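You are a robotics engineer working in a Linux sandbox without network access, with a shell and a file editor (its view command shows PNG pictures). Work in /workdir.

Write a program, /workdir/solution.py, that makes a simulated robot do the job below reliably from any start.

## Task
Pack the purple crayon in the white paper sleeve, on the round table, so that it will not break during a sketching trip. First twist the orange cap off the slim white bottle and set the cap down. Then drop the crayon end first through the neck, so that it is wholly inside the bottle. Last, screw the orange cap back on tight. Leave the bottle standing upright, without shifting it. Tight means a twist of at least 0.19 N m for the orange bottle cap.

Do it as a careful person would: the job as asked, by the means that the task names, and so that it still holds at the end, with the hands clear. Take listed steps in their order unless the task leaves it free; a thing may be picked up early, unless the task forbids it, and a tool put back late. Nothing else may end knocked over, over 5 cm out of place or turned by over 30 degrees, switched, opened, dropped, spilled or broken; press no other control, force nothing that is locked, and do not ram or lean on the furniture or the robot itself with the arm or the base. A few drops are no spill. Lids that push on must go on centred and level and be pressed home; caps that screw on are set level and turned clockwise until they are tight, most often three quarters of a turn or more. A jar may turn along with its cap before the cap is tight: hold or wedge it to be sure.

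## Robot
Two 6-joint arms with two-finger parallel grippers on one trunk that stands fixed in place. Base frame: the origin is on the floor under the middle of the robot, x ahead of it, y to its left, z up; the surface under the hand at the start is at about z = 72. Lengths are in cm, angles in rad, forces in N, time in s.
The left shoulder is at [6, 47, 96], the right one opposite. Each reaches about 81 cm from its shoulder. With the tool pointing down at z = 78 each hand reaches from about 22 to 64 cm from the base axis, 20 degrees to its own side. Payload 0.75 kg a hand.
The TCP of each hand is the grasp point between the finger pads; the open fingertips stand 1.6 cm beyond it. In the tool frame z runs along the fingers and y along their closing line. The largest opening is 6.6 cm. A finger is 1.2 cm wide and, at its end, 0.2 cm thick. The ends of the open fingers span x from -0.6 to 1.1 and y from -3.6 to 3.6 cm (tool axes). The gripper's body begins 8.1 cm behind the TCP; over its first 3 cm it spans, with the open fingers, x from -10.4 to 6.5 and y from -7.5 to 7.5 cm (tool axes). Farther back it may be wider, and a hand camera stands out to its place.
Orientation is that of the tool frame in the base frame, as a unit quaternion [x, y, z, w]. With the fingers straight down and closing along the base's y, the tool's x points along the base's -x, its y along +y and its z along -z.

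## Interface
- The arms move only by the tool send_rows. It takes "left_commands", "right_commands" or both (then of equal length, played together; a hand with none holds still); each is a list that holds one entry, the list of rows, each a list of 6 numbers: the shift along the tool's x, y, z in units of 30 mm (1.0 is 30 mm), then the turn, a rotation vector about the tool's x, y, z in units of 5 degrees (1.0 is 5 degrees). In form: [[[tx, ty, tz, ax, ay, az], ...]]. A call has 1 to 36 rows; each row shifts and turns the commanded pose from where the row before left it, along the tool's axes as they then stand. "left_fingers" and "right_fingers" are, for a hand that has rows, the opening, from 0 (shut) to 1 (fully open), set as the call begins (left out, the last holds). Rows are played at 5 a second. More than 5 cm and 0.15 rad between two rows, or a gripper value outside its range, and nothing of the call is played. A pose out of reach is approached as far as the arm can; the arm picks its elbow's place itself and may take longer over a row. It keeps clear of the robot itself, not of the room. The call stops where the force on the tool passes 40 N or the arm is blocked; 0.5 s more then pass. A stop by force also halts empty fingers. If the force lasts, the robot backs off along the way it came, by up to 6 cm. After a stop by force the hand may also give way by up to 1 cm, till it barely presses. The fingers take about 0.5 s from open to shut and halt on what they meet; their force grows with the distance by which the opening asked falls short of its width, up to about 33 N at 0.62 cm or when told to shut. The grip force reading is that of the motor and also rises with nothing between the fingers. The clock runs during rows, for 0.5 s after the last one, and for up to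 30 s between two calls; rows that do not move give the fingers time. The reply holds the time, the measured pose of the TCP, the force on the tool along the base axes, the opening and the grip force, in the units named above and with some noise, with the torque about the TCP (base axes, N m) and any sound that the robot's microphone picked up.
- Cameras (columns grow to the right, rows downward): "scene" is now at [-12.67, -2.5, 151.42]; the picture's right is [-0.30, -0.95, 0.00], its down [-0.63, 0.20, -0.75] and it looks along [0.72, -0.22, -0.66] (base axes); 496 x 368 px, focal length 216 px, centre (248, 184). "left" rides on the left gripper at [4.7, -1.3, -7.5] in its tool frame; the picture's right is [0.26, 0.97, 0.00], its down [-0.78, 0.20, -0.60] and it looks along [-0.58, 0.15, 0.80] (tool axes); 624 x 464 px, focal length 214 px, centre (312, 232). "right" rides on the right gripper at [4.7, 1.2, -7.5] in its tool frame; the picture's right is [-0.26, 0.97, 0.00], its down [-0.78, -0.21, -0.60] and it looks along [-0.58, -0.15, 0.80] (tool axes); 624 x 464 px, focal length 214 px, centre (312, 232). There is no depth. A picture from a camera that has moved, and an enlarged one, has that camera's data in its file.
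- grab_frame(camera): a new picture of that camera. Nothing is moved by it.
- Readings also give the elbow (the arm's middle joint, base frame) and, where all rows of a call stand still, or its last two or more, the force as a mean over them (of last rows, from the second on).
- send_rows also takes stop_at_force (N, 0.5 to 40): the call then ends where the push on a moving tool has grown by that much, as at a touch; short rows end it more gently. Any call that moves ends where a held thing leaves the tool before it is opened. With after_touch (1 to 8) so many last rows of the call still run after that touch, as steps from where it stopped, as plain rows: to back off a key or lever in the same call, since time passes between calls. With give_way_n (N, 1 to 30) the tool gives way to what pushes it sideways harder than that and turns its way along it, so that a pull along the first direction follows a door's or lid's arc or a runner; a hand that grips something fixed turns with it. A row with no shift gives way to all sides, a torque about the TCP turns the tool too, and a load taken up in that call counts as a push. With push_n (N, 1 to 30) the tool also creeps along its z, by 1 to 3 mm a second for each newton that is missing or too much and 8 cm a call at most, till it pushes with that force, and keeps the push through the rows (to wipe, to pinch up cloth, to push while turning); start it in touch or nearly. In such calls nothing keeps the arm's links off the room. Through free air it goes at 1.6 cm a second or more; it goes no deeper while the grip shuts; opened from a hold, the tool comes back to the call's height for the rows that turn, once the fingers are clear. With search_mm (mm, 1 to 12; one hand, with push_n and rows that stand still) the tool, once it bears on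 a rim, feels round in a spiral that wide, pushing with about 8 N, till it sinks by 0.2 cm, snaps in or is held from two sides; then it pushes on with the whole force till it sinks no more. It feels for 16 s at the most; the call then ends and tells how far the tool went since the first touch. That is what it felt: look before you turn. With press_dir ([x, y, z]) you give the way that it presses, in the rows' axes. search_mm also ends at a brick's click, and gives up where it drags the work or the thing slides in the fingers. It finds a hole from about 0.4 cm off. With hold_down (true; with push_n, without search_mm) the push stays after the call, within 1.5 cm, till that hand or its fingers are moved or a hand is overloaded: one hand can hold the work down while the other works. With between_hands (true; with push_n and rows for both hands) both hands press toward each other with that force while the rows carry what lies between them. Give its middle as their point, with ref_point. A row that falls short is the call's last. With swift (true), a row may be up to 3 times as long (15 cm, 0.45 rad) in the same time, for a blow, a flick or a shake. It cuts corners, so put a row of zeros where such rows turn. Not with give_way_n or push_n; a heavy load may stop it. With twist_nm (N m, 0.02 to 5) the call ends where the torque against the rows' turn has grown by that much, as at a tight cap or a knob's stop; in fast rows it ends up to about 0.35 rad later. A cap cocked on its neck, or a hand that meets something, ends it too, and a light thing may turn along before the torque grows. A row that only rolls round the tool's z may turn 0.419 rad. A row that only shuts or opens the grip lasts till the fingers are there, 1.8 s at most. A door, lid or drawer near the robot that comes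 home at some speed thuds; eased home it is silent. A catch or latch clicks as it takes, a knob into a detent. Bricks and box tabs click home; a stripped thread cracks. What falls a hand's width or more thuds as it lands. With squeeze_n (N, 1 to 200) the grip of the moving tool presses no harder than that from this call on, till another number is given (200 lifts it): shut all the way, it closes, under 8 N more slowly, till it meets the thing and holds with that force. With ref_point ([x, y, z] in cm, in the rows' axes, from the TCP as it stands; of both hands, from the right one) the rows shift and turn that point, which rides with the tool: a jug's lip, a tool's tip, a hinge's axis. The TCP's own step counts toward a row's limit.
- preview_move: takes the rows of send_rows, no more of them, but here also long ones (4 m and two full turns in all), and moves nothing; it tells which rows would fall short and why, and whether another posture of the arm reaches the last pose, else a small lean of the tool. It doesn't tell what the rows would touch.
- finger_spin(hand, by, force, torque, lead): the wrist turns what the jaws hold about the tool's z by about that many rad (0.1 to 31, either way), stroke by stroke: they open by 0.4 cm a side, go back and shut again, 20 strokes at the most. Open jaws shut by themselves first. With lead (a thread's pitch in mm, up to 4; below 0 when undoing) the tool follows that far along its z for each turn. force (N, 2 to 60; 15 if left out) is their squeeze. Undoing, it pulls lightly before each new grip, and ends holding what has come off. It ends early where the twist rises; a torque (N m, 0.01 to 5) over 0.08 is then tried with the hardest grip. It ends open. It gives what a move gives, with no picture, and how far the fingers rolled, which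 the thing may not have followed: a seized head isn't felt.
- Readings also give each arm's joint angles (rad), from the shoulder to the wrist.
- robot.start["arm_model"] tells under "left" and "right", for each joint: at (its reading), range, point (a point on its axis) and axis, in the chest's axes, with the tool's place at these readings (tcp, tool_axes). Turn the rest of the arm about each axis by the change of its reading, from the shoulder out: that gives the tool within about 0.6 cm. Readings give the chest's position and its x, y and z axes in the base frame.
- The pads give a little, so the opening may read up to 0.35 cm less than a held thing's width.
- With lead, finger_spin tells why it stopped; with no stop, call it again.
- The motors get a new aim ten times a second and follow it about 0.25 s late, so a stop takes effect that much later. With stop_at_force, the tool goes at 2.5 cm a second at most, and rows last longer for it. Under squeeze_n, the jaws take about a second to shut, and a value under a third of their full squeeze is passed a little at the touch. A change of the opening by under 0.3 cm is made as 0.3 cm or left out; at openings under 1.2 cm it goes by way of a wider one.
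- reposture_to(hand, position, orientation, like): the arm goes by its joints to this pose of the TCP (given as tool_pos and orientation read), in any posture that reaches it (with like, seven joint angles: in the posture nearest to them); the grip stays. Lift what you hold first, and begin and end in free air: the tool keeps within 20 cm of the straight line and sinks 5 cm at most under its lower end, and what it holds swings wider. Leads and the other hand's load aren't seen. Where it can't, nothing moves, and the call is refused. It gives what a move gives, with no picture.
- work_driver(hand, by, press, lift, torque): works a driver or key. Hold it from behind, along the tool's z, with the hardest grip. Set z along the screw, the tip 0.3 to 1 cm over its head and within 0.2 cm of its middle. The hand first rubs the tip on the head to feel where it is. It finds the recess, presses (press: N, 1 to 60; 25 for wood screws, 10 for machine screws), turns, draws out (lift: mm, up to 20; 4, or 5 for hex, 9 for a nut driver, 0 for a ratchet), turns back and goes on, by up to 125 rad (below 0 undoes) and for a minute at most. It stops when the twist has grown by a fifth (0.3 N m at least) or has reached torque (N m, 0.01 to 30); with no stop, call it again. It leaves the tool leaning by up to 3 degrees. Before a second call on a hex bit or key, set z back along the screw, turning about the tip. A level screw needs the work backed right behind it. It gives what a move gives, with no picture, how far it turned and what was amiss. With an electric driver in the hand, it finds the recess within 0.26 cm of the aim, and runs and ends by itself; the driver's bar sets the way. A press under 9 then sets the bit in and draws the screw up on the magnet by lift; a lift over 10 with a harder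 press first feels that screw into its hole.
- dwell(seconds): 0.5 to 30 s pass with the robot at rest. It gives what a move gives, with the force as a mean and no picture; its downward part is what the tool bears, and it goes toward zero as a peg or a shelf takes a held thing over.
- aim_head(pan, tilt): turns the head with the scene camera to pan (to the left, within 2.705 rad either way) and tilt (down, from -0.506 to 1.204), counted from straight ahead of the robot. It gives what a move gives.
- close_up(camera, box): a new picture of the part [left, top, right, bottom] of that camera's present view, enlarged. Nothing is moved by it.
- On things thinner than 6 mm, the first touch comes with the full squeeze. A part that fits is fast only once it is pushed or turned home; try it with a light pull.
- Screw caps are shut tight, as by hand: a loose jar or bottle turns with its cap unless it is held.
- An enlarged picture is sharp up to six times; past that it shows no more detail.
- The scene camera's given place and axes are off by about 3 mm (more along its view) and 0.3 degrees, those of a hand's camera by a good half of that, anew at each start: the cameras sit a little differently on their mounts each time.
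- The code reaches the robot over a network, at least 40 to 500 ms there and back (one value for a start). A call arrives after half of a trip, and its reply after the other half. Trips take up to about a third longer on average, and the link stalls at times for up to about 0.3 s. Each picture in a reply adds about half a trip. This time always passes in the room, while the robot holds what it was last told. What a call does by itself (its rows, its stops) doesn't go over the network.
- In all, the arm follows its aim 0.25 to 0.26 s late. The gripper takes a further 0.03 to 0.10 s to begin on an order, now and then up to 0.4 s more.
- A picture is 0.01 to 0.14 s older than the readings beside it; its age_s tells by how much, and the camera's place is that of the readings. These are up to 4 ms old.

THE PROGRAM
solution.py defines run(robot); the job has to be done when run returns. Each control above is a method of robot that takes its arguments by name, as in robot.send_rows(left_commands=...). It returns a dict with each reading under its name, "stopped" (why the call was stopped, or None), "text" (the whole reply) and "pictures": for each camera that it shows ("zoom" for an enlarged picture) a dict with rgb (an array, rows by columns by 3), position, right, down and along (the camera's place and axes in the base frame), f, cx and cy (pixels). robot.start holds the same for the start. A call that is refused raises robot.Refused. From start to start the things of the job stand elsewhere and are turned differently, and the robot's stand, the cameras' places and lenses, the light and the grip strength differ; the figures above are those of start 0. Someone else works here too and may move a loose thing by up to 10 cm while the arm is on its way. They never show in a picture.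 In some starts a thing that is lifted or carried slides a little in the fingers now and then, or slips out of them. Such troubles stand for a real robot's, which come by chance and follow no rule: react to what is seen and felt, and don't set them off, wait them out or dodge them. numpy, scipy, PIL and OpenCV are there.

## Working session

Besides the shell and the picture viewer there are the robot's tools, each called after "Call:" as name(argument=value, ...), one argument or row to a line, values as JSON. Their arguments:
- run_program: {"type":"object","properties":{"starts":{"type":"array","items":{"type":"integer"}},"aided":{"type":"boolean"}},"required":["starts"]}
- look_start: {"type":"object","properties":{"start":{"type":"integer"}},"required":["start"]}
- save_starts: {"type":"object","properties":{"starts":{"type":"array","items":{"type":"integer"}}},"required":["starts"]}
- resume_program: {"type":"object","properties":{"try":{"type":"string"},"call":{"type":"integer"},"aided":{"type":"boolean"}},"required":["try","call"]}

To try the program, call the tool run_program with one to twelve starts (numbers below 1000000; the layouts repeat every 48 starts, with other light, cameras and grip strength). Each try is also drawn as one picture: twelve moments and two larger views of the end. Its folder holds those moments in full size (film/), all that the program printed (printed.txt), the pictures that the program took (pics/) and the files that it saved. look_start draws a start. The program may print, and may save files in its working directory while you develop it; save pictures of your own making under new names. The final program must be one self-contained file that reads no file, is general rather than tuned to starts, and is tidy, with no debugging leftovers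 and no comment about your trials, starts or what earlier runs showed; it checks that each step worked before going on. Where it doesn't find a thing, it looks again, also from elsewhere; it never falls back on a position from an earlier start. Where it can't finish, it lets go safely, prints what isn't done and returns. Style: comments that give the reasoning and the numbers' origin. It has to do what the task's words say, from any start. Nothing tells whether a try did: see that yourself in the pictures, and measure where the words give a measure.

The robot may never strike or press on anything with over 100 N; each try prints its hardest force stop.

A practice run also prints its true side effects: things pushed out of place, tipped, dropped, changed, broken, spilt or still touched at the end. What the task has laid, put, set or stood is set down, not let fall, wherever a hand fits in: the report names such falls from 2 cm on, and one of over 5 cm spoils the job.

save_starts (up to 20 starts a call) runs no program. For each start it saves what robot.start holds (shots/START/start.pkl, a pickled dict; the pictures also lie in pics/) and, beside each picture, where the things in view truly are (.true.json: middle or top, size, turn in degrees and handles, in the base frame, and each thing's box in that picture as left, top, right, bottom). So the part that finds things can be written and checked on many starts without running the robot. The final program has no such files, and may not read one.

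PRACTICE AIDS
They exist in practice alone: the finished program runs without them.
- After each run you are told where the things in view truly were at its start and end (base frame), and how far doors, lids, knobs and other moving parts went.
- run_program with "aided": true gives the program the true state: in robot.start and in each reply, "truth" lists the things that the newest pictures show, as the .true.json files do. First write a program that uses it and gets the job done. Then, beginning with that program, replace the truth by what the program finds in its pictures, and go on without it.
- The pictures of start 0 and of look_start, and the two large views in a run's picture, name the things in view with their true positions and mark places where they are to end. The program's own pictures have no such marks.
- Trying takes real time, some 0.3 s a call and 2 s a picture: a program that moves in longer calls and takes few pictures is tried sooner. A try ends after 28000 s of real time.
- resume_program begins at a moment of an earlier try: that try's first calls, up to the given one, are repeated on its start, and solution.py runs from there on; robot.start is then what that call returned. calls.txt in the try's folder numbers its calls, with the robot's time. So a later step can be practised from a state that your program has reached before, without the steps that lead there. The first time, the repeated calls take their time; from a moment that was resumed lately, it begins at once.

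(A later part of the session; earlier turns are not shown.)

View /workdir/m.png

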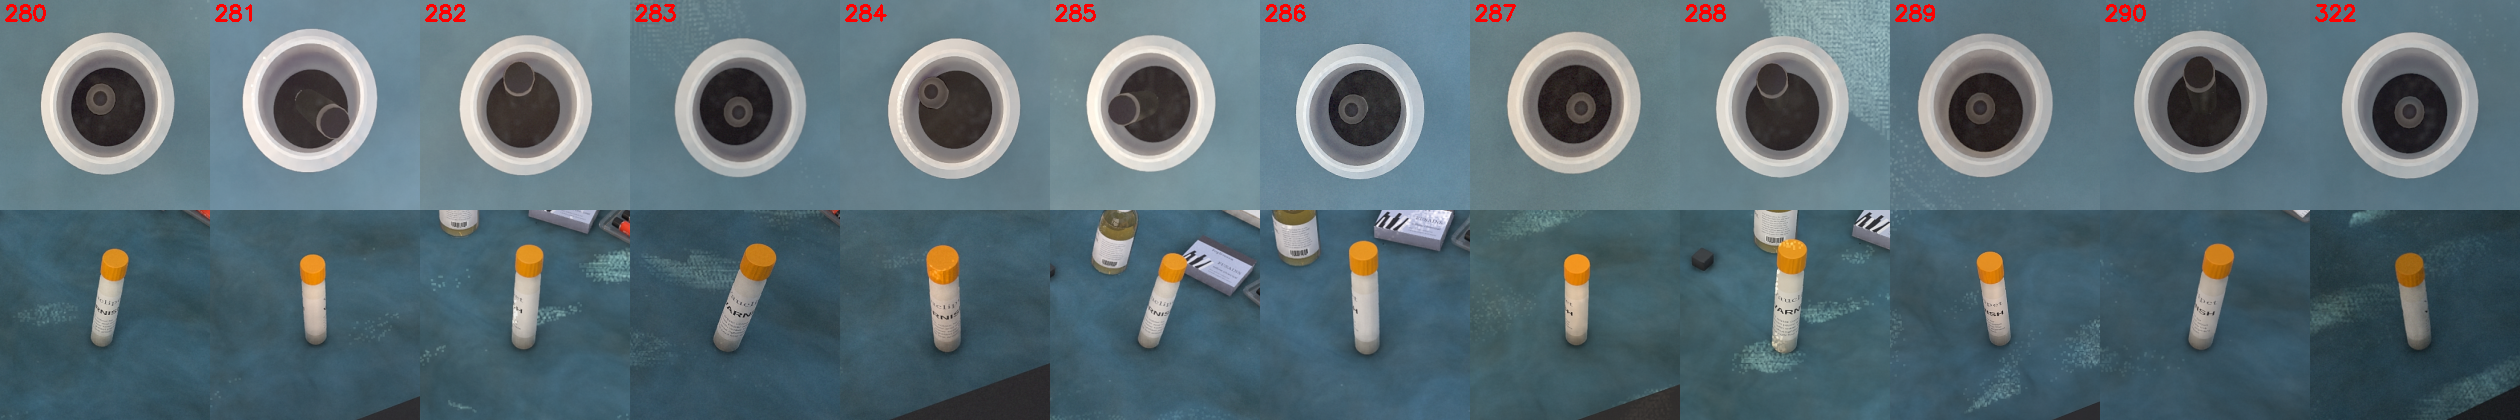

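```bash
cd /workdir && ls runs/120_start280 && cat runs/120_start280/printed.txt && cut -c1-220 runs/120_start280/calls.txt | sed -n 1,200p
```

```text
calls.txt
film
film.png
pics
printed.txt
solution.py
pack: the left arm was stopped: stopped in row 5 (left hand): the held thing left the tool; the commanded pose is now the measured one
Done.
1 1.8 s reposture_to
2 4.1 s reposture_to
3 4.4 s close_up
4 5.0 s close_up
5 5.5 s close_up
6 6.0 s close_up
7 6.5 s grab_frame
8 8.6 s reposture_to
9 8.9 s close_up
10 10.7 s reposture_to
11 11.1 s close_up
12 13.3 s reposture_to
13 13.7 s close_up
14 16.5 s reposture_to
15 16.9 s close_up
16 19.1 s reposture_to
17 19.4 s close_up
18 21.8 s reposture_to
19 22.1 s close_up
20 24.8 s send_rows
21 26.9 s reposture_to
22 27.2 s close_up
23 29.9 s reposture_to
24 32.2 s reposture_to
25 32.5 s close_up
26 34.7 s send_rows
27 37.1 s send_rows
28 39.6 s send_rows
29 40.6 s send_rows
30 42.7 s send_rows
31 44.7 s send_rows
32 47.1 s send_rows
33 49.1 s send_rows
34 51.2 s send_rows
35 51.5 s close_up
36 53.3 s send_rows
37 54.8 s send_rows
38 56.0 s send_rows
39 57.4 s send_rows
40 60.1 s send_rows
41 61.5 s reposture_to
42 63.8 s reposture_to
43 66.1 s reposture_to
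44 66.4 s close_up
45 68.9 s reposture_to
46 69.3 s close_up
47 71.1 s reposture_to
48 71.4 s close_up
49 73.7 s reposture_to
50 74.0 s close_up
51 77.0 s reposture_to
52 77.3 s close_up
53 79.6 s reposture_to
54 80.0 s close_up
55 82.0 s reposture_to
56 82.3 s close_up
57 85.3 s send_rows
58 87.4 s reposture_to
59 87.8 s close_up
60 88.3 s close_up
61 88.8 s grab_frame
62 91.4 s reposture_to
63 93.8 s reposture_to
64 94.1 s close_up
65 96.3 s send_rows
66 98.6 s send_rows
67 101.0 s send_rows
68 102.1 s send_rows
69 105.2 s reposture_to
70 105.6 s close_up
71 107.8 s send_rows
72 108.1 s close_up
73 110.0 s send_rows
74 112.4 s send_rows
75 113.4 s send_rows
76 115.2 s send_rows
77 117.1 s send_rows
78 118.9 s send_rows
79 120.8 s send_rows
80 121.9 s send_rows
81 123.7 s send_rows
82 125.0 s send_rows
83 126.8 s send_rows
84 129.1 s send_rows
85 134.9 s send_rows
86 137.1 s send_rows
87 139.2 s send_rows
88 141.2 s send_rows
89 142.6 s reposture_to
90 144.1 s reposture_to
91 146.2 s send_rows
92 148.4 s send_rows
93 150.1 s send_rows
94 151.9 s send_rows
95 154.0 s send_rows
96 155.6 s send_rows
97 156.9 s send_rows
98 158.3 s send_rows
99 159.7 s send_rows
100 162.1 s send_rows
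101 165.2 s reposture_to
102 166.4 s send_rows
103 167.9 s send_rows
104 169.3 s send_rows
105 171.8 s send_rows
106 174.2 s reposture_to
107 176.5 s reposture_to
108 176.8 s close_up
109 177.4 s close_up
110 178.0 s close_up
111 178.5 s close_up
112 179.1 s close_up
113 179.7 s close_up
114 180.2 s close_up
115 180.9 s close_up
116 181.4 s close_up
117 182.0 s grab_frame
118 184.8 s reposture_to
119 185.2 s close_up
120 187.4 s send_rows
121 187.8 s close_up
122 189.4 s send_rows
123 191.2 s send_rows
124 193.7 s send_rows
125 195.5 s send_rows
126 197.5 s send_rows
127 200.8 s send_rows
128 204.1 s send_rows
129 206.1 s reposture_to
130 208.1 s reposture_to
131 209.3 s reposture_to
132 211.3 s reposture_to
133 211.8 s close_up
134 214.5 s reposture_to
135 214.8 s close_up
136 217.4 s send_rows
137 219.8 s reposture_to
138 221.0 s send_rows
139 222.4 s send_rows
140 224.1 s send_rows
141 226.6 s reposture_to
142 226.9 s close_up
143 227.5 s close_up
144 228.0 s close_up
145 228.5 s close_up
146 229.1 s close_up
147 229.6 s close_up
148 230.2 s close_up
149 230.7 s close_up
150 231.2 s close_up
151 231.7 s close_up
152 232.3 s close_up
153 232.9 s grab_frame
154 235.7 s reposture_to
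155 236.0 s close_up
156 238.7 s send_rows
157 239.0 s close_up
158 240.7 s send_rows
159 242.6 s send_rows
160 244.9 s send_rows
161 246.8 s send_rows
162 248.8 s send_rows
163 252.1 s send_rows
164 255.2 s send_rows
165 257.5 s reposture_to
166 259.4 s reposture_to
167 260.9 s reposture_to
168 262.3 s reposture_to
169 264.4 s reposture_to
170 264.8 s close_up
171 267.2 s reposture_to
172 269.1 s reposture_to
173 269.4 s close_up
174 271.8 s send_rows
175 272.1 s close_up
176 274.6 s reposture_to
177 276.5 s reposture_to
178 276.9 s close_up
179 280.1 s send_rows
180 280.5 s close_up
181 282.9 s send_rows
182 284.3 s send_rows
183 286.4 s reposture_to
184 287.6 s send_rows
185 289.0 s send_rows
186 290.4 s send_rows
187 292.9 s send_rows
188 295.5 s reposture_to
189 298.1 s reposture_to
190 298.4 s close_up
191 298.9 s close_up
192 302.0 s reposture_to
193 303.6 s send_rows
194 303.9 s close_up
195 307.0 s reposture_to
196 307.4 s close_up
197 308.0 s close_up
198 308.5 s close_up
199 309.1 s grab_frame
200 311.6 s reposture_to
```

```bash
cd /workdir && wc solution.py && sed -n 1,420p solution.py
```

```text
 1694 11720 88018 solution.py
"""Pack the purple crayon in the slim white bottle: cap off, crayon in, cap on tight.

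One hand holds the bottle from the side while the other turns the cap from above, with its last
joint alone. Both hands have to reach the bottle for that, since it turns along unless it is held.
Where they do not, the bottle is carried to the nearest place where they do, and put back last.

The arms are soft and their readings are off by degrees, while the cap has only 0.2 cm of play on
the neck. So each arm first learns its errors by looking at the bottle, its commands allow for sag
and friction, and every close fit is measured with a hand's camera. Bottle, cap and crayon are
round about one axis, so one outline fit finds them all.

Each step begins by clearing the hands and looking anew; one that goes wrong is simply begun again.
Lengths are in cm, forces in N, torques in N m, angles in rad unless they are said to be degrees.
"""
from collections import namedtuple
from functools import cache
from itertools import product

import cv2
import numpy as np
from scipy.optimize import least_squares
from scipy.spatial import cKDTree
from scipy.spatial.distance import cdist
from scipy.spatial.transform import Rotation

norm = np.linalg.norm
UP = np.array([0.0, 0.0, 1.0])
TABLE = 72.0   # the table's height, from the task
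PLATFORM = (18, 82)   # x and z of the front edge of the robot's own platform, measured in pictures

# The things' profiles as (length along the axis, radius), measured in enlarged pictures.
BODY = np.array([(0, 1.35), (0.15, 1.5), (12.2, 1.5), (13.2, 1.1)])
NECK = np.array([(13.2, 1.1), (15.0, 1.1)])
CAP = np.array([(0, 1.55), (2.3, 1.55), (2.4, 1.45)])
BUTT = np.array([(0, 0.4), (0.5, 0.4)])
SLEEVE = np.array([(0.5, 0.425), (7.45, 0.425)])
POINT = np.array([(7.45, 0.4), (7.8, 0.4), (9.2, 0.16)])
CAP_SEAT, RIM = 13.4, 15.0   # the tight cap's lower edge and the neck's rim, over the bottle's foot
BOTTLE_WIDTH, CAP_WIDTH = 3.0, 3.1
CRAYON_LENGTH, CRAYON_RADIUS = 9.2, 0.42


# ---------------------------------------------------------------- geometry

def unit(v):
    return np.asarray(v, float) / norm(v)


def turn(rotvec):
    return cv2.Rodrigues(np.asarray(rotvec, float))[0]


def rotvec(matrix):
    return Rotation.from_matrix(matrix).as_rotvec()


def about_z(a):
    return np.array([[np.cos(a), -np.sin(a), 0], [np.sin(a), np.cos(a), 0], [0, 0, 1]])


def about_y(a):
    return np.array([[np.cos(a), 0, np.sin(a)], [0, 1, 0], [-np.sin(a), 0, np.cos(a)]])


def frame(z, x):
    """Axes (as columns) with z as given and x as near to the given one as can be."""
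    z = unit(z)
    x = unit(x - z * np.dot(x, z))
    return np.column_stack([x, np.cross(z, x), z])


def square_to(axis):
    """Two unit vectors square to the axis and to each other."""
    return frame(axis, np.eye(3)[np.argmin(np.abs(axis))]).T[:2]


def bend(a, b):
    """The smallest rotation that takes direction a to direction b."""
    cross = np.cross(unit(a), unit(b))
    return turn(cross / max(norm(cross), 1e-9) * np.arctan2(norm(cross), unit(a) @ unit(b)))


def degrees_between(a, b):
    return np.degrees(np.arccos(np.clip(unit(a) @ unit(b), -1, 1)))


def around(middle, radius, step):
    """A square grid of places on the table."""
    grid = np.mgrid[-radius:radius:step, -radius:radius:step].reshape(2, -1).T
    return np.insert(middle[:2] + grid, 2, TABLE, axis=1)


def rings(base, axis, profile, count=72):
    """Points on the surface that a profile sweeps about its axis."""
    phi = np.arange(count) * 2 * np.pi / count
    circle = np.column_stack([np.cos(phi), np.sin(phi)]) @ square_to(axis)
    return np.vstack([base + s * axis + r * circle for s, r in profile])


def bottle_points(foot):
    return rings(foot, UP, [(0, 1.5), (16, 1.5)], 8)


def crayon_ends(base, axis):
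    return base + np.outer([0, CRAYON_LENGTH], axis)


def crayon_middle(crayon):
    return crayon.base + crayon.axis * CRAYON_LENGTH / 2


# ---------------------------------------------------------------- pictures

# A fitted pose; for each part, the share of its outline that lies on an edge; the pose's covariance.
Seen = namedtuple("Seen", "base axis share doubt")


class View:
    """A picture with its pinhole camera."""

    def __init__(self, picture):
        self.rgb = np.asarray(picture["rgb"], np.float32)
        self.eye = np.asarray(picture["position"], float)
        self.axes = np.array([picture["right"], picture["down"], picture["along"]], float)
        self.f = picture["f"]
        self.centre = np.array([picture["cx"], picture["cy"]]) - 0.5   # pixel centres are whole numbers
        self.size = np.array(self.rgb.shape[1::-1])
        self.given = None   # of a hand's camera: the joints, and its place and axes before any correction

    def pixel(self, points):
        local = (np.asarray(points) - self.eye) @ self.axes.T
        return self.centre + self.f * local[..., :2] / np.maximum(local[..., 2:], 0.5)

    def ray(self, uv):
        flat = (np.asarray(uv) - self.centre) / self.f
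        return np.concatenate([flat, np.ones_like(flat[..., :1])], -1) @ self.axes

    def meet(self, points, place, normal=UP):
        """Where the lines of sight through these points meet the plane through that place."""
        sight = points - self.eye
        return self.eye + sight * ((place - self.eye) @ normal / (sight @ normal))[..., None]

    def between(self, points, count=120):
        """Places along the way from each of these points to the camera."""
        return points[:, None] + np.linspace(0, 1, count)[:, None] * (self.eye - points)[:, None]

    def scale(self, point):
        """Pixels per cm at that point."""
        return self.f / max((point - self.eye) @ self.axes[2], 0.5)

    def holds(self, uv, margin=0):
        return np.all((uv >= margin) & (uv <= self.size - 1 - margin), -1)

    def sample(self, uv, image=None):
        image = self.rgb if image is None else image
        count = uv.size // 2
        sheet = np.resize(np.float32(uv), (count // 1024 + 1, 1024, 2))   # remap takes neither long nor empty maps
        out = cv2.remap(image, sheet, None, cv2.INTER_LINEAR, borderMode=cv2.BORDER_REPLICATE)
        return out.reshape(-1, *image.shape[2:])[:count].reshape(uv.shape[:-1] + image.shape[2:])


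# Colours are ratios of channels, so that sun and shade look alike; the added numbers tame the grain
# in the dark. Each is high on its thing and low on the blue cloth.

def pale(rgb):
    r, g, b = np.moveaxis(rgb, -1, 0)
    return np.minimum((r + 8) / (0.6 * g + 0.4 * b + 8), 1.1)


def orange(rgb):
    r, g, b = np.moveaxis(rgb, -1, 0)
    return np.clip((np.minimum(r, 2.0 * g) - b) / (r + 25), 0, 0.7)


def purple(rgb):
    r, g, b = np.moveaxis(rgb, -1, 0)
    return np.clip(np.minimum(r - 0.9 * g, b - np.maximum(g, 0.6 * r)) / (g + 30), -0.1, 0.3)


# A thing is a list of parts (profile, colour); the part that tells it from others comes first.
CAPPED = [(CAP + [CAP_SEAT, 0], orange), (BODY, pale)]
UNCAPPED = [(BODY, pale), (NECK, pale)]
LOOSE_CAP = [(CAP, orange)]
CRAYON = [(POINT, purple), (SLEEVE, pale), (BUTT, purple)]


def outline(view, base, axis, parts, hidden):
    """Points on the visible outline, 5 pixels apart: places, outward normals in the picture, part numbers.

    hidden(view, points), if given, tells which points something else covers.
    """
    found = []
    for number, (profile, _) in enumerate(parts):
        points = rings(base, axis, profile)
        hull = cv2.convexHull(view.pixel(points).astype(np.float32), returnPoints=False)[:, 0]
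        points = points[np.append(hull, hull[0])]
        side = np.diff(view.pixel(points), axis=0)
        length = np.maximum(norm(side, axis=1), 1e-6)
        ends = np.append(0, np.cumsum(length))
        at = np.linspace(0, ends[-1], min(int(ends[-1] / 5) + 1, 400), endpoint=False)
        i = np.searchsorted(ends, at, side="right") - 1
        share = (at - ends[i]) / length[i]
        depth = np.maximum((points - view.eye) @ view.axes[2], 0.5)
        share = share * depth[i] / (share * depth[i] + (1 - share) * depth[i + 1])   # undo the perspective
        place = points[i] + share[:, None] * (points[i + 1] - points[i])
        normal = np.column_stack([side[i, 1], -side[i, 0]]) / length[i, None]
        seen = view.holds(view.pixel(place), 4)
        if hidden is not None:
            seen &= ~hidden(view, place)
        # the thing's other parts cover a point where its line of sight passes through them
        sight = view.between(place, 150) - base
        height = sight @ axis
        radius = norm(sight - height[..., None] * axis, axis=-1)
        for other, (shape, _) in enumerate(parts):
            if other != number:
                seen &= ~np.any(radius < np.interp(height, *shape.T, left=-1, right=-1) + 0.04, 1)
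        found.append((place[seen], normal[seen], np.full(seen.sum(), number)))
    return [np.concatenate(column) for column in zip(*found)]


def find_edges(view, uv, normal, look, reach):
    """Along each normal: how far out the thing's colour ends, how clear that edge is, the colour inside it."""
    steps = np.arange(-int(reach) - 5, int(reach) + 6)
    tangent = normal[:, ::-1] * [-1, 1]
    strip = np.mean([view.sample(uv[:, None] + steps[:, None] * normal[:, None] + k * tangent[:, None])
                     for k in (-1.5, -0.5, 0.5, 1.5)], 0)
    inner = (strip[:, 2:-8] + strip[:, 3:-7]) / 2   # 2 to 3 pixels to either side, clear of the edge's blur
    outer = (strip[:, 7:-3] + strip[:, 8:-2]) / 2
    contrast = look(inner) - look(outer)
    if look is pale:
        # against the fingers or burnt-out cloth, white stands out by its brightness alone
        step = np.abs(np.log((inner.mean(-1) + 8) / (outer.mean(-1) + 8)))
        contrast = np.maximum(contrast, np.minimum(0.25 * step, 0.13) * (pale(inner) > 0.92))
    slope = norm(strip[:, 6:-4] - strip[:, 4:-6], axis=-1)
    rows = np.arange(len(uv))
    score = np.maximum(contrast, 0) * np.sqrt(slope)
    best = np.argmax(score * (1 - 0.3 * (steps[5:-5] / max(reach, 1)) ** 2), 1)   # of like edges, the nearer
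    # to a fraction of a pixel: the middle of the step from the inner to the outer colour
    change = (inner - outer)[rows, best]
    near = strip[rows[:, None], best[:, None] + np.arange(2, 9)]
    fall = np.maximum(-np.diff(np.einsum("nkc,nc->nk", near, change), axis=1), 0) ** 2 + 1e-9
    offset = steps[5:-5][best] + fall @ np.arange(-2.5, 3) / fall.sum(1)
    return offset, contrast[rows, best], inner[rows, best]


def fit(view, base, axis, parts, reach=0.6, free=(2.0, 2.0, 0.1), hidden=None):
    """Refine a thing's pose on its outline; None if too little of that is in sight.

    reach is how far (cm) edges are sought at first; it shrinks from round to round. free is how
    far the given pose may be wrong: sideways, in height and in direction.
    """
    base0, axis0 = base, axis
    prior = np.diag(1 / np.square([free[0], free[0], free[1], free[2], free[2]]))
    scale = view.scale(base + axis * np.mean([p[:, 0].mean() for p, _ in parts]))
    near = max(1.5, 0.08 * scale)   # pixels within which an edge fits; a glint on a rounded rim is 0.08 cm wide
    for reach in np.maximum(reach * scale * np.array([1, 0.7, 0.4, 0.2, 0.1, 0.05]), 3):
        place, normal, part = outline(view, base, axis, parts, hidden)
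        if len(place) < 10:
            return None
        uv = view.pixel(place)
        offset, weight = np.zeros((2, len(place)))
        for number, (_, look) in enumerate(parts):
            mine = part == number
            if mine.any():
                offset[mine], contrast, colour = find_edges(view, uv[mine], normal[mine], look, reach)
                bright = (colour[:, 0] > 0.4 * np.median(colour[:, 0])) | (look is purple)   # not a black finger
                weight[mine] = np.clip((contrast - 0.03) / 0.12, 0, 1) * bright
        across = square_to(axis)
        moves = [np.broadcast_to(e, place.shape) for e in np.eye(3)]
        moves += [np.outer((place - base) @ axis, e) - np.outer((place - base) @ e, axis) for e in across]
        jac = np.column_stack([np.sum((view.pixel(place + 1e-3 * m) - uv) * normal, 1) / 1e-3 for m in moves])
        back = np.append(base0 - base, across @ (axis0 - axis))
        step = np.zeros(5)
        # least squares, with an edge good to 2 pixels, and stray edges counting less and less
        for width in np.geomspace(reach, max(reach / 6, 0.7), 8):
            w = weight / (1 + ((offset - jac @ step) / width) ** 2) ** 2
            info = jac.T @ (w[:, None] * jac) / 4 + prior
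            step = np.linalg.solve(info, jac.T @ (w * offset) / 4 + prior @ back)
        base, axis = base + step[:3], unit(axis + step[3:] @ across)
    good = (weight > 0.3) & (np.abs(offset - jac @ step) < near)
    share = np.array([good[part == k].mean() if np.any(part == k) else 0 for k in range(len(parts))])
    return Seen(base, axis, share, np.linalg.inv(info))


def snap(view, base, axis, parts, swing, hidden):
    """A first pose for the fit, where the camera may point wrong by that swing and be rolled by 0.1."""
    place, normal, part = outline(view, base, axis, parts, hidden)
    if len(place) < 10:
        return base, axis
    thin = slice(None, None, len(place) // 120 + 1)
    place, normal, part = place[thin], normal[thin], part[thin]
    middle = place.mean(0)
    blur = max(1.5, 0.2 * min(p[:, 1].max() for p, _ in parts) * view.scale(middle))
    slopes = []
    for _, look in parts:
        smooth = cv2.GaussianBlur(look(view.rgb).astype(np.float32), (0, 0), blur)
        slopes.append(np.dstack(np.gradient(smooth)[::-1]) * blur * 2.5)   # so scaled, an edge reads its contrast
    along = unit(middle - view.eye)
    grid = np.arange(-swing, swing + 1e-6, max(blur / view.f, swing / 25))
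    pairs = np.stack(np.meshgrid(grid, grid), -1).reshape(-1, 2)
    best = (-np.inf, None)
    for roll in np.linspace(-0.1, 0.1, 7):
        turns = Rotation.from_rotvec(pairs @ square_to(along) + roll * along).as_matrix()
        uv = view.pixel(view.eye + np.einsum("kij,nj->kni", turns, place - view.eye))
        score = np.zeros(len(turns))
        for number, slope in enumerate(slopes):
            mine = part == number
            if mine.any():
                edge = -np.sum(view.sample(uv[:, mine], slope) * normal[mine], -1)
                score += np.sum(np.clip(edge, -0.05, 0.2) * view.holds(uv[:, mine]), 1)
        score *= 1 - 0.1 * np.sum(pairs ** 2, 1) / swing ** 2
        if score.max() > best[0]:
            best = score.max(), turns[score.argmax()]
    return view.eye + best[1] @ (base - view.eye), best[1] @ axis


def stripes(view, parts, bases, axes):
    """For many poses at once: how much more each part has its colour than what lies to both its sides."""
    side = np.cross(axes, bases - view.eye)
    side /= norm(side, axis=1, keepdims=True)
    scores = []
    for profile, look in parts:
        image = look(view.rgb).astype(np.float32)
        s = np.linspace(profile[0, 0] + 0.1, profile[-1, 0] - 0.1, 7)
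        middle = bases[:, None] + s[:, None] * axes[:, None]
        out = np.interp(s, *profile.T)[:, None] * side[:, None]
        core = view.sample(view.pixel(middle), image)
        halves = [np.minimum(core, view.sample(view.pixel(middle + 0.5 * k * out), image))
                  - view.sample(view.pixel(middle + k * (1.2 * out + 0.35 * side[:, None])), image) for k in (-1, 1)]
        scores.append(np.clip(np.minimum(*halves), -0.1, 0.3).mean(1))
    return np.mean(scores, 0)


def search(view, parts, middle, radius, count):
    """The likeliest poses on the table round that place, 3 cm apart at least. The crayon lies, the rest stand."""
    lying = parts is CRAYON
    axes = [about_z(yaw)[:, 0] for yaw in np.radians(np.arange(0, 360, 3))] if lying else [UP]
    found = []
    for profile, look in [part for part in parts if part[1] is parts[0][1]]:
        # only poses that put the part's middle on a pixel of its colour are tried
        along = profile[:, 0].mean()
        seeds = around(middle, radius, 0.25) + (CRAYON_RADIUS if lying else along) * UP
        seeds = seeds[view.holds(view.pixel(seeds))]
        column, row = view.pixel(seeds).round().astype(int).T
        seeds = seeds[look(view.rgb[row, column]) > (0.8 if look is pale else 0.12)]
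        found += [np.hstack([seeds - along * axis, np.broadcast_to(axis, seeds.shape)]) for axis in axes]
    poses = np.vstack(found)
    if not len(poses):
        return []
    score = stripes(view, parts, poses[:, :3], poses[:, 3:])
    best = []
    while len(best) < count and score.max() > 0.05:
        pose = poses[score.argmax()]
        best.append((pose[:3], pose[3:]))
        score[norm(poses[:, :3] - pose[:3], axis=1) < 3] = 0
    return best


def locate(view, parts, middle, radius, rise=0.01, hidden=None):
    """The thing's pose on the table near that place, or None where no outline there bears it out.

    rise is how far the camera's height may be wrong.
    """
    lying = parts is CRAYON
    fits = [fit(view, base, axis, parts, 0.4 if lying else 1.2, (1.5, rise, 0.1 if lying else 0.03), hidden)
            for base, axis in search(view, parts, middle, radius, 2)]
    seen = max(filter(None, fits), key=lambda seen: seen.share.mean(), default=None)
    if seen is None:
        return None
    # the loose cap has only one part, and paint tubes share its colour: if it is sought far, more has to fit
    found = seen.share.mean() >= (0.72 if parts is LOOSE_CAP and radius > 3 else 0.55) and seen.share[0] >= 0.35
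    if lying:
        butt, tip = view.meet(crayon_ends(seen.base, seen.axis), seen.base)   # it lies level
        seen = seen._replace(base=butt, axis=unit(tip - butt))
        # the sun may burn its ends out, so a sleeve that fits well will do; but that must be white, not red
        red, green, _ = np.median(view.sample(view.pixel(np.linspace(butt, tip, 20))), 0)
        found = (found or seen.share[1] >= 0.8) and green > 0.7 * red
    return seen if found else None


def locate_held(view, ends, pivot, hidden):
    """The hanging crayon's ends, as far as one picture tells; it may have slid, or swivelled about the pivot."""
    axis = unit(ends[1] - ends[0])
    facing = frame(axis, pivot - view.eye)[:, 0]
    slide, aside, swivel = np.mgrid[-3:3.1:0.15, -1.2:1.3:0.12, -0.6:0.61:0.03].reshape(3, -1, 1)
    spins = Rotation.from_rotvec(swivel * facing)
    bases = pivot + spins.apply(ends[0] - pivot + slide * axis + aside * np.cross(axis, facing))
    axes = spins.apply(axis)
    change = norm(np.hstack([slide, 2 * aside, 5 * swivel]), axis=1)
    best = np.argmax(stripes(view, CRAYON, bases, axes) - 0.01 * change)   # of like poses, the least changed
    poses = (bases[best], axes[best]), (ends[0], axis)   # the old pose too, as white behind it misleads the stripes
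    fits = [fit(view, *pose, CRAYON, 0.25, (0.3, 0.3, 0.05), hidden) for pose in poses]
    seen = max(filter(None, fits), key=lambda seen: seen.share.sum(), default=None)
    if seen is None or seen.share.sum() < 1.0 and seen.share[1] < 0.55:
        return None
    # where neither end shows (one in the neck, one in a glare), nothing speaks for a slide
    back = (ends[0] - seen.base) @ seen.axis * (seen.share[::2].max() < 0.45)
    return crayon_ends(seen.base + back * seen.axis, seen.axis)


def crayon_inside(view, foot):
    """Whether a look down the neck shows the crayon's upper end: a faint circle of its width in the dark."""
    top = foot + (CRAYON_LENGTH - 0.5) * UP
    shade = cv2.GaussianBlur(np.log(view.rgb.mean(2) + 8), (0, 0), 1.5)
    slope = np.dstack(np.gradient(shade)[::-1])
    grid = np.mgrid[-1.2:1.2:0.025, -1.2:1.2:0.025, 0:1].reshape(3, -1).T
    middles = view.pixel(top + grid[norm(grid, axis=1) < 1.2])
    phi = np.arange(48) * np.pi / 24
    outward = np.column_stack([np.cos(phi), np.sin(phi)])
    scores = []
    for radius in np.arange(0.36, 0.44, 0.02) * view.scale(top):
        edge = view.sample(middles[:, None] + radius * outward, slope)
        across, along = np.sum(edge * outward, -1), np.sum(edge * outward[:, ::-1] * [-1, 1], -1)
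        scores.append(np.mean((np.abs(across) > 3 * np.abs(along)) & (np.abs(across) > 0.015), 1).max())
    return max(scores) > 0.62   # grain and the neck's own, wider rings fit about half of such a circle at most


# ---------------------------------------------------------------- the arms

OPEN = 6.6    # the largest opening
```

```bash
cd /workdir && ls runs/120_start280/pics | tr '\n' ' ' && sed -n 420,900p solution.py
```

```text
000_left.json 000_left.png 000_right.json 000_right.png 000_scene.json 000_scene.png 003_zoom.json 003_zoom.png 004_zoom.json 004_zoom.png 005_zoom.json 005_zoom.png 007_zoom.json 007_zoom.png 008_scene.json 008_scene.png 010_zoom.json 010_zoom.png 012_zoom.json 012_zoom.png 015_zoom.json 015_zoom.png 017_zoom.json 017_zoom.png 020_zoom.json 020_zoom.png 022_zoom.json 022_zoom.png 026_zoom.json 026_zoom.png 030_zoom.json 030_zoom.png 043_zoom.json 043_zoom.png 055_zoom.json 055_zoom.png 057_zoom.json 057_zoom.png 060_zoom.json 060_zoom.png 062_zoom.json 062_zoom.png 065_zoom.json 065_zoom.png 067_zoom.json 067_zoom.png 070_zoom.json 070_zoom.png 074_zoom.json 074_zoom.png 075_zoom.json 075_zoom.png 076_scene.json 076_scene.png 079_zoom.json 079_zoom.png 087_zoom.json 087_zoom.png 090_zoom.json 090_zoom.png 134_zoom.json 134_zoom.png 135_zoom.json 135_zoom.png 136_zoom.json 136_zoom.png 137_zoom.json 137_zoom.png 138_zoom.json 138_zoom.png 139_zoom.json 139_zoom.png 140_zoom.json 140_zoom.png 141_zoom.json 141_zoom.png 143_zoom.json 143_zoom.png 144_scene.json 144_scene.png 146_zoom.json 146_zoom.png 148_zoom.json 148_zoom.png 162_zoom.json 162_zoom.png 164_zoom.json 164_zoom.png 172_zoom.json 172_zoom.png 173_zoom.json 173_zoom.png 174_zoom.json 174_zoom.png 175_zoom.json 175_zoom.png 176_zoom.json 176_zoom.png 178_zoom.json 178_zoom.png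 179_zoom.json 179_zoom.png 180_zoom.json 180_zoom.png 181_zoom.json 181_zoom.png 182_zoom.json 182_zoom.png 183_zoom.json 183_zoom.png 184_scene.json 184_scene.png 186_zoom.json 186_zoom.png 188_zoom.json 188_zoom.png 204_zoom.json 204_zoom.png 207_zoom.json 207_zoom.png 209_zoom.json 209_zoom.png 213_zoom.json 213_zoom.png 215_zoom.json 215_zoom.png 226_zoom.json 226_zoom.png 227_zoom.json 227_zoom.png 230_zoom.json 230_zoom.png 232_zoom.json 232_zoom.png 233_zoom.json 233_zoom.png 234_zoom.json 234_zoom.png 236_scene.json 236_scene.png 239_zoom.json 239_zoom.png 240_zoom.json 240_zoom.png 247_zoom.json 247_zoom.png 249_zoom.json 249_zoom.png 255_zoom.json 255_zoom.png 257_zoom.json 257_zoom.png 300_zoom.json 300_zoom.png 301_zoom.json 301_zoom.png 304_zoom.json 304_zoom.png 313_zoom.json 313_zoom.png 318_zoom.json 318_zoom.png 328_zoom.json 328_zoom.png OPEN = 6.6    # the largest opening
TIP = 1.6     # how far the fingertips stand beyond the TCP
STILL = [0.0] * 6
# Joints that choose between the two wrist postures: bent down, or in line with the forearm.
WRIST_DOWN = np.array([0, 0, 2, 0, 1.4, 0])
WRIST_AHEAD = np.zeros(6)


def block(x, y, z):
    return list(product(*[np.linspace(low, high, int((high - low) / 2.6) + 2) for low, high in (x, y, z)]))


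@cache
def hand_points(opening):
    """Points on the hand, in the tool's axes.

    They stand for the body (a cross within the task's bounds), the wrist, and the fingers, which
    are wedges that grow by 0.3 cm a cm.
    """
    return np.array(block((-2.6, 2.6), (-7.5, 7.5), (-11.5, -7.5)) + block((-10.4, 6.5), (-2.3, 2.3), (-13, -8))
                    + block((-3, 3), (-3, 3), (-24, -13))
                    + [(x * (0.85 + 0.3 * d), y * (opening / 2 + 0.2 + 0.3 * d), TIP - d)
                       for x in (-1, 0, 1) for y in (-1, 1) for d in (0, 2.3, 4.6, 7)])


class Trouble(Exception):
    """A step has not worked."""


class Link:
    """The robot's calls; keeps the newest readings."""

    def __init__(self, robot):
        self.robot = robot
        self.now = dict(robot.start)

    def __call__(self, name, **arguments):
        try:
            reply = getattr(self.robot, name)(**arguments)
        except self.robot.Refused as refusal:
            raise Trouble(f"{name} was refused: {refusal}") from None
        self.now.update({key: value for key, value in reply.items() if value is not None})
        return reply


def close_up(link, camera, whole, points, margin):
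    """An enlarged picture (six times at most) that holds these points, with a margin (rad) round them."""
    uv = whole.pixel(points)
    low, high = uv.min(0) - margin * whole.f, uv.max(0) + margin * whole.f
    half = whole.size * np.clip(np.max((high - low) / whole.size), 1 / 6, 1) / 2
    middle = np.clip((low + high) / 2, half, whole.size - half)
    box = [int(round(v)) for v in np.append(middle - half, middle + half)]
    return View(link("close_up", camera=camera, box=box)["pictures"]["zoom"])


class Chain:
    """An arm's geometry, from the robot's arm model: waist, shoulder, elbow and a wrist whose three axes meet."""

    LIVE = [0, 1, 3, 4, 5, 6]   # the third of the seven listed joints does not move

    def __init__(self, model, chest):
        points = np.array(model["point"] + [model["tcp"]]) + chest
        self.shoulder = points[1]
        self.upper, self.fore, self.nose = norm(np.diff(points[[1, 3, 5, 7]], axis=0), axis=1)
        upper = points[3] - points[1]
        # the upper arm is cranked: it leans by this much more than the shoulder reads
        self.kink = np.arctan2(upper @ np.cross(model["axis"][1], UP), upper[2]) - model["at"][1]
        mirror = np.sign(model["axis"][0][2])
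        self.signs = np.array([mirror, 1, 1, mirror, 1, mirror])
        self.limits = np.sort(np.array(model["range"])[self.LIVE].T * self.signs, axis=0)

    def forward(self, q):
        waist = about_z(q[0])
        forearm = waist @ about_y(q[1] + q[2])
        axes = forearm @ about_z(q[3]) @ about_y(q[4]) @ about_z(q[5])
        elbow = self.shoulder + self.upper * waist @ about_y(q[1] + self.kink)[:, 2]
        return elbow + self.fore * forearm[:, 2] + self.nose * axes[:, 2], axes

    def slack(self, place, axes):
        """How much farther from the shoulder the wrist could be."""
        return self.upper + self.fore - norm(place - self.nose * axes[:, 2] - self.shoulder)

    def inverse(self, place, axes):
        """Both wrist postures with the elbow up; none if the pose is out of reach."""
        wrist = place - self.nose * axes[:, 2] - self.shoulder
        span = norm(wrist)
        if not 5 < span < self.upper + self.fore - 0.05:
            return []
        uneven = (self.upper ** 2 - self.fore ** 2) / span
        up, down = np.arccos((span + uneven) / 2 / self.upper), np.arccos((span - uneven) / 2 / self.fore)
        yaw, lean = np.arctan2(wrist[1], wrist[0]), np.arccos(wrist[2] / span)
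        rest = (about_z(yaw) @ about_y(lean + down)).T @ axes
        return [np.array([yaw, lean - up - self.kink, up + down + self.kink,
                          np.arctan2(s * rest[1, 2], s * rest[0, 2]), s * np.arccos(np.clip(rest[2, 2], -1, 1)),
                          np.arctan2(s * rest[2, 1], -s * rest[2, 0])]) for s in (1, -1)]


class Arm:
    """One arm. Poses (place, axes) are true ones, as far as its camera has shown; joint angles are read ones."""

    def __init__(self, link, hand):
        self.link, self.hand = link, hand
        self.chain = Chain(link.now["arm_model"][hand], link.now["chest position"])
        self.shoulder = self.chain.shoulder
        self.errors = np.zeros(12)   # the joints' zeros; shift and turn of the camera on its mount
        self.sightings = []
        self.droop = np.zeros(6)     # what the joints have lately fallen short by, beyond their usual sag
        self.opening = OPEN          # the widest that the fingers may open where they are
        self.load = []               # points on what it carries, in the tool's axes
        self.rest = None             # the pose in which what it carries would rest on the table
        self.aim = self.chain.forward(self.joints)   # the commanded pose, from which rows count
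        self.picture = link.now["pictures"][hand]
        place, axes = self.aim
        lens = View(self.picture)
        self.lens = axes.T @ (lens.eye - place), lens.axes @ axes

    def read(self, name):
        return self.link.now[f"{self.hand}_{name}"]

    @property
    def joints(self):
        """The encoders' steps of 1.5 mrad, refined with the finer reading of the tool's place."""
        q = np.array(self.read("joint angles"))[Chain.LIVE] * self.chain.signs
        place = self.chain.forward(q)[0]
        jac = np.column_stack([(self.chain.forward(q + d)[0] - place) / 1e-4 for d in 1e-4 * np.eye(6)])
        return q + np.linalg.solve(jac.T @ jac + 200 * np.eye(6), jac.T @ (self.read("tool_pos") - place))

    @property
    def calibrated(self):
        return len(self.sightings) >= 4

    def forward(self, q):
        return self.chain.forward(q + self.errors[:6])

    @property
    def pose(self):
        return self.forward(self.joints)

    def postures(self, place, axes, margin=0.0):
        """The joints for that pose that keep this margin from their stops."""
        found = [(q - self.errors[:6] + np.pi) % (2 * np.pi) - np.pi for q in self.chain.inverse(place, axes)]
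        low, high = self.chain.limits
        return [q for q in found if np.all((q >= low + margin) & (q <= high - margin))]

    def nearest(self, place, axes, like, margin=0.0):
        return min(self.postures(place, axes, margin), key=lambda q: norm(q - like), default=None)

    def hull(self, place, axes, opening=None):
        return place + np.vstack([hand_points(opening or self.opening), *self.load]) @ axes.T

    def span(self, places):
        return norm(places[..., :2] - self.shoulder[:2], axis=-1)

    def outward(self, place):
        return unit((place - self.shoulder) * [1, 1, 0])

    def pitched(self, place, pitch):
        """Tool axes pointing away from the shoulder and down by pitch degrees, the camera below."""
        out, a = self.outward(place), np.radians(pitch)
        return frame(out * np.cos(a) - UP * np.sin(a), -out * np.sin(a) - UP * np.cos(a))

    def over(self, place, axis, roll):
        """Tool axes pointing down along that axis, with the last joint at this angle."""
        q = self.nearest(place, bend(UP, axis) @ self.pitched(place, 90), WRIST_DOWN)
        if q is None:
            raise Trouble(f"the {self.hand} arm cannot reach down at {np.round(place, 1)}")
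        return self.forward(np.append(q[:5], roll))[1]

    # --- the hand's camera

    def hides(self, view, points):
        """Which of these points the fingers cover in that view."""
        place, axes = self.pose
        x, y, z = np.moveaxis((view.between(points) - place) @ axes, -1, 0)
        wedge, out = 0.3 * (TIP - z), np.abs(y) - self.read("grip_width") / 2
        return np.any((z < TIP + 0.1) & (np.abs(x - 0.25) < 1.0 + wedge) & (out > -0.1) & (out < 0.5 + wedge), 1)

    def camera(self, q, eye, axes, errors):
        """The true place and axes of the camera from those that are given at these joints."""
        (read, read_axes), (true, true_axes) = self.chain.forward(q), self.chain.forward(q + errors[:6])
        return (true + true_axes @ (read_axes.T @ (eye - read) + errors[6:9]),
                axes @ read_axes @ (true_axes @ turn(errors[9:])).T)

    def look(self, points, margin=0.08):
        """An enlarged picture of these points, with the camera's true pose."""
        q, whole = self.joints, View(self.picture)
        place, axes = self.chain.forward(q)
        whole.eye, whole.axes = self.camera(q, place + axes @ self.lens[0], self.lens[1] @ axes.T, self.errors)
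        view = close_up(self.link, self.hand, whole, points, margin)
        view.given = self.joints, view.eye, view.axes
        view.eye, view.axes = self.camera(*view.given, self.errors)
        return view

    def learn(self, view, seen, foot):
        """Add a sighting of the upright bottle at a known place, and fit the errors to all sightings."""
        # beyond the picture's own doubt, play in the gears leaves about 1 mm and 0.2 degrees
        doubt = seen.doubt + np.diag(np.square([0.1, 0.1, 0.1, 0.0035, 0.0035]))
        self.sightings.append((view.given, view.axes @ (seen.base - view.eye), view.axes @ seen.axis, foot,
                               square_to(seen.axis), np.linalg.cholesky(np.linalg.inv(doubt)).T))
        # the errors' sizes as the task gives them: degrees at the hand; 2 mm and 0.2 degrees for the camera
        usual = np.array([0.02, 0.025, 0.025, 0.05, 0.05, 0.05] + [0.2] * 3 + [0.004] * 3)

        def misses(scaled):
            out = [scaled]
            for given, base, axis, place, across, weight in self.sightings:
                eye, axes = self.camera(*given, scaled * usual)
                out.append(weight @ np.append(eye + base @ axes - place, across @ (axis @ axes - UP)))
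            return np.concatenate(out)

        self.errors = least_squares(misses, self.errors / usual, loss="soft_l1", f_scale=2.0).x * usual

    # --- motion

    def band(self, q):
        """How far the command must lie from each joint before it slides: the middle and the half width.

        The middle is the sag under the links' weight, the half width the friction (both measured
        by turning each joint back and forth).
        """
        upper, fore = np.sin(q[1] + self.chain.kink), np.sin(q[1] + q[2])
        nose = self.chain.forward(q)[1][:, 2] @ about_z(q[0])[:, 0]
        sag = np.array([0, 0.021 * upper + 0.0075 * fore, 0.0066 * fore + 0.0014 * nose, 0, 0.0044 * nose, 0])
        return self.droop - sag, np.array([0.003, 0.019, 0.006, 0.003, 0.004, 0.004])

    def rows_to(self, poses):
        """Rows (in units of 3 cm and 5 degrees) that lead the command through these read poses."""
        rows = []
        for place, axes in poses:
            start, start_axes = self.aim
            spin = rotvec(start_axes.T @ axes)
            count = int(max(norm(place - start) / 4.5, norm(spin) / 0.14)) + 1   # a row may be 5 cm and 0.15 rad
            for i in range(count):
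                shift = (start_axes @ turn(spin * i / count)).T @ (place - start) / count
                rows.append([float(v) for v in np.append(shift / 3.0, np.degrees(spin / count) / 5.0)])
            self.aim = place, axes
        return rows

    def send(self, rows, fingers=None, **options):
        if fingers is not None:
            options[f"{self.hand}_fingers"] = float(np.clip(fingers / OPEN, 0, 1))
        for i in range(0, len(rows), 36):
            reply = self.link("send_rows", **{f"{self.hand}_commands": [rows[i:i + 36]]}, **options)
            if reply["stopped"]:
                self.halt(reply["stopped"])
            if "out of reach" in reply["text"]:   # the call has ended at that row, and the command is left there
                self.aim = self.chain.forward(self.joints + self.band(self.joints)[0])
                raise Trouble(f"the {self.hand} arm fell short of its aim")

    def halt(self, why):
        self.aim = self.chain.forward(self.joints)   # a stop sets the command to the measured pose
        raise Trouble(f"the {self.hand} arm was stopped: {why}")

    def open(self, width):
        self.send([STILL] * 2, fingers=width)

    def let_go(self):
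        """Open by way of a light hold and a loose cage: pads that spring back at once may flick a light thing over."""
        for width in self.read("grip_width") + np.array([0.35, 0.9]):
            if width < self.opening - 0.3:
                self.open(width)
        self.open(self.opening)

    def grip(self, squeeze, width, spare=0.25):
        """Shut the fingers on a thing of that width."""
        self.send([STILL] * 6, fingers=0, squeeze_n=squeeze)
        if self.read("grip_width") > width + spare - 0.25:
            self.send([STILL] * 6)   # the gripper is late at times
        self.check_grip(width, spare)

    def check_grip(self, width, spare=0.25):
        """The pads give, and the thing may lie a little askew."""
        if not 0.7 * width - 0.1 < self.read("grip_width") < width + spare:
            raise Trouble(f"the {self.hand} fingers read {self.read('grip_width')} cm on a thing of {width} cm")

    def nudge(self, shift):
        """Move the command alone, as for a light lasting push."""
        self.send(self.rows_to([(self.aim[0] + shift, self.aim[1])]))

    def roll(self, by, rate, rise=0.0):
        """Turn the last joint alone, by rate rad a row at most, and rise meanwhile as a thread does."""
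        count = int(abs(by) / rate) + 1
        place, axes = self.aim
        self.aim = place - rise * axes[:, 2], axes @ about_z(by)
        row = [0.0, 0.0, float(-rise / count / 3.0), 0.0, 0.0, float(np.degrees(by / count) / 5.0)]
        self.send([row] * count + [STILL] * 2)

    def path(self, place, axes=None, step=2.0):
        """The joints along the straight way to that pose; None if it leaves the reach or flips the wrist."""
        path = [self.joints]
        start, start_axes = self.forward(path[0])
        spin = rotvec(start_axes.T @ axes) if axes is not None else np.zeros(3)
        count = int(max(norm(place - start) / step, norm(spin) / 0.1)) + 1
        for share in np.arange(1, count + 1) / count:
            path.append(self.nearest(start + share * (place - start), start_axes @ turn(share * spin), path[-1]))
            if path[-1] is None or np.abs(path[-1] - path[-2]).max() > 0.6:
                return None
        return path

    def line(self, place, axes=None, step=2.0, free=True):
        """Go straight, by that step a row. Only a move through free air tells of the droop.

        The command leads each joint by its friction, and at the end goes back to the middle of
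        the band, so that the arm neither creeps on nor presses.
        """
        path = self.path(place, axes, step)
        if path is None:
            raise Trouble(f"the {self.hand} arm has no straight way to {np.round(place, 1)}")
        aims, way = [], np.zeros(6)
        for before, q in zip(path, path[1:]):
            way = np.clip(way + (q - before) / 0.003, -1, 1)   # a joint that barely moves is barely led
            middle, half = self.band(q)
            if not aims:
                aims.append(before + middle + way * half)
            aims.append(q + middle + way * half)
        self.send(self.rows_to([self.chain.forward(q) for q in aims + [aims[-1], path[-1] + middle]]))
        if free:
            self.droop = np.clip(self.droop + 0.4 * np.clip(path[-1] - self.joints, -0.015, 0.015), -0.012, 0.012)

    def sink(self, place, axes):
        """Go down toward that pose, and tell whether something bears the tool before it is there.

        In free air the tool ends within 0.3 cm of its aim, and friction reads as up to 15 N. Height
        left over and upward force together pass the limit only on something firm.
        """
        self.line(place, axes, step=0.4, free=False)
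        return self.pose[0][2] - place[2] + self.read("contact_force")[2] / 40 > 0.7

    def lower(self, place, axes):
        """Go down to where something stops the tool at about that place."""
        if not any(self.sink(place - depth * UP, axes) for depth in np.arange(0.4, 2.9, 0.3)):
            raise Trouble(f"nothing bears the {self.hand} tool at {np.round(place, 1)}")

    def settle(self, place, axes, within=0.15, tries=4, step=2.0):
        """Go straight, and again till the tool is there; its height scatters three times as much as the rest."""
        for _ in range(tries):
            self.line(place, axes, step)
            here, here_axes = self.pose
            miss = norm((here - place) * [1, 1, 0.35])
            if miss > 1.2:   # more than friction explains: do not push on
                raise Trouble(f"something keeps the {self.hand} tool {miss:.1f} cm off its aim")
            if miss < within and norm(rotvec(here_axes.T @ axes)) < 0.1 * within:
                return

    def swing(self, goal):
        """Go by the joints. A swing that strays far from the straight line is refused, so it is cut in pieces."""
        start, stride, left = self.joints, 1.5, True
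        while left:
            left = int(np.abs(goal - start)[:5].max() / stride)
            q = start + (goal - start) / (left + 1)
            place, axes = self.chain.forward(q + self.band(q)[0])
            try:
                stopped = self.link("reposture_to", hand=self.hand, position=[float(v) for v in place],
                                    orientation=[float(v) for v in Rotation.from_matrix(axes).as_quat()],
                                    like=[float(v) for v in np.insert(q * self.chain.signs, 2, 0.0)])["stopped"]
            except Trouble:
                stride, left = np.abs(q - start)[:5].max() * 0.6, True
                if stride < 0.1:
                    raise
                continue
            start, self.aim = q, (place, axes)
            if stopped:
                self.halt(stopped)


# ---------------------------------------------------------------- the table

def off_platform(points):
    """The least distance from these points to the robot's own platform, less the 1 cm that it refuses to enter."""
    return norm(np.maximum(points[:, ::2] - PLATFORM, 0), axis=1).min() - 1


class Scene:
    """The head's camera. Its picture of the bottle fixes the frame that both arms are calibrated to."""

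    MIDDLE = np.array([46.0, 0.0, TABLE])   # of the stretch of table that the arms reach

    def __init__(self, link):
        self.link = link
        self.whole = View(link.now["pictures"]["scene"])
        self.bare = self.solid = None
        self.centre = self.MIDDLE
        self.patch = self.whole.pixel(around(self.MIDDLE, 12, 1.0))   # pixels that show cloth for the most part
        # where even that is burnt out to white, the camera would find things that are not there
        self.dazzled = np.median(self.whole.sample(self.patch).min(1)) > 235

    def zoom(self, points, margin=0.02):
        return close_up(self.link, "scene", self.whole, np.asarray(points), margin)

    def find_near(self, parts, place, radius=11):
        """Look round that place; unless told otherwise, as far as someone may have moved the thing (10 cm)."""
        return None if self.dazzled else locate(self.zoom([place + 5 * UP]), parts, place, radius)

    def find(self, parts, last=None):
        """Look where the thing was last, then over the table's middle, its sides and its far part."""
        seen = None if last is None else self.find_near(parts, last)
        if seen or self.dazzled:
            return seen
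        for shift in [(0, 0, 0), (0, -35, 0), (0, 35, 0), (20, 0, 0)]:
            view = self.zoom(self.MIDDLE + shift + list(product((-22, 22), (-34, 34), (0, 8))), 0)
            for base, axis in search(view, parts, self.MIDDLE, 50, 3):
                seen = self.find_near(parts, base + (parts is CRAYON) * axis * CRAYON_LENGTH / 2, 7)
                if seen:
                    return seen
        return None

    def survey(self, known):
        """Map the bare cloth, and the room that things other than the known ones (point sets) may fill."""
        view = self.whole = View(self.link("grab_frame", camera="scene")["pictures"]["scene"])
        rgb = cv2.GaussianBlur(view.rgb, (0, 0), 0.8)
        # the cloth has 0.65 to 0.8 as much red as green, by the camera's cast; in the sun it burns out to white
        red = (rgb[..., 0] + 8) / (rgb[..., 1] + 8)
        usual = min(np.median(view.sample(self.patch, red)), 0.8)
        cloth = np.uint8(red < np.interp(rgb[..., 1], (170, 245), (1.18 * usual, 1.02)))
        # the robot's own grey platform may look as blue
        platform = view.pixel([(x, y, PLATFORM[1]) for x, y in product((-15, PLATFORM[0] + 1), (-65, 65))])
        cv2.fillConvexPoly(cloth, cv2.convexHull(np.int32(platform)), 0)
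        patches = cv2.morphologyEx(cloth, cv2.MORPH_OPEN, np.ones((3, 3)))
        _, labels, _, centres = cv2.connectedComponentsWithStats(patches)
        table = 1 + np.bincount(labels[view.size[1] // 3:].ravel())[1:].argmax()   # the largest patch near by
        top = cv2.fillConvexPoly(0 * cloth, cv2.convexHull(cv2.findNonZero(np.uint8(labels == table))), 1)
        top &= np.maximum.accumulate(labels[::-1] == table)[::-1]   # with no cloth in front of it, it is the floor
        self.bare = cv2.distanceTransform(top & cloth, cv2.DIST_L2, 5)
        self.centre = view.meet(view.eye + view.ray(centres[table]), TABLE * UP)
        for points in known:
            hull = cv2.convexHull(np.int32(view.pixel(points).round()))
            cv2.polylines(cv2.fillConvexPoly(cloth, hull, 1), [hull], True, 1, 6)
        cloth[red > 2.6] = 0   # redder than any known thing: the edge of something that stands right beside one
        _, labels, sizes, _ = cv2.connectedComponentsWithStats(1 - cloth)
        cloth |= sizes[labels, cv2.CC_STAT_AREA] < 25   # glints
        # a thing may stand wherever the cloth is hidden, and be as tall as no cloth shows behind it;
        # the table's ragged hem is left out, and nothing on it is taller than the brushes (27 cm)
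        cells = around(self.MIDDLE, 65, 1.0)
        cells = cells[view.sample(view.pixel(cells), cv2.erode(top, np.ones((27, 27)))) > 0]
        columns = cells[:, None] + np.arange(28)[:, None] * UP
        filled = np.cumprod(view.sample(view.pixel(columns), np.float32(cloth)) < 0.5, 1) > 0
        self.solid = cKDTree(columns[filled & filled[:, 4:5]])   # what is under 4 cm passes below the hand's body

    def room_at(self, places):
        """How far the cloth is bare round these places on the table."""
        uv = self.whole.pixel(places)
        return self.whole.sample(uv, self.bare) / self.whole.scale(self.MIDDLE) * self.whole.holds(uv)

    def gaps(self, points):
        """How far each of these points is from the other things on the table, up to 5 cm."""
        return np.minimum(5.0 if self.solid is None else self.solid.query(points, distance_upper_bound=5)[0], 5.0)

    def gap(self, points):
        """The least distance from these points to those things and to the platform."""
        return min(self.gaps(points).min(), off_platform(points))


# ---------------------------------------------------------------- the job

STROKE = 2.8      # the last joint is turned this far either way, a little short of its stops
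THREAD = 0.3      # how far the cap rises in one turn
CAP_GRIP = 1.9    # the TCP over the cap's lower edge: the fingertips end just above that edge
ON_CAP = CAP_SEAT + CAP_GRIP
# The holding hand lies nearly level, as it reaches farthest so, and just high enough for its camera,
# which hangs below it, to clear the table.
HOLD_HEIGHT, HOLD_PITCH = 9.3, 8
RUN_UP = 9        # it comes straight at the bottle from this far off
DOWN_REACH = 57   # how far from its shoulder a hand can work while it points straight down
OPEN_SPOT = np.array([39.0, 0.0, TABLE])   # both hands reach this place with ease

# A way to take the crayon. end (1: the point, -1: the butt) goes into the neck first. tilt leans the
# fingers toward that end, and skew turns them off the crayon's line (both in degrees). With a drag,
# it is not packed yet but only slid that way over the table.
Grasp = namedtuple("Grasp", "cost arm place axes hull gap tilt end skew drag", defaults=[None])


def spread(points, foot):
    """The least distance from these points to a bottle that stands there."""
    return np.hypot(np.maximum(norm(points[:, :2] - foot[:2], axis=1) - CAP_WIDTH / 2, 0),
                    np.maximum(points[:, 2] - TABLE - 16, 0)).min()


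def narrow(skew):
    """A small opening that still goes round the crayon, though that lies askew by so many degrees."""
    return 2.4 + 2 * np.tan(np.radians(abs(skew)))
```

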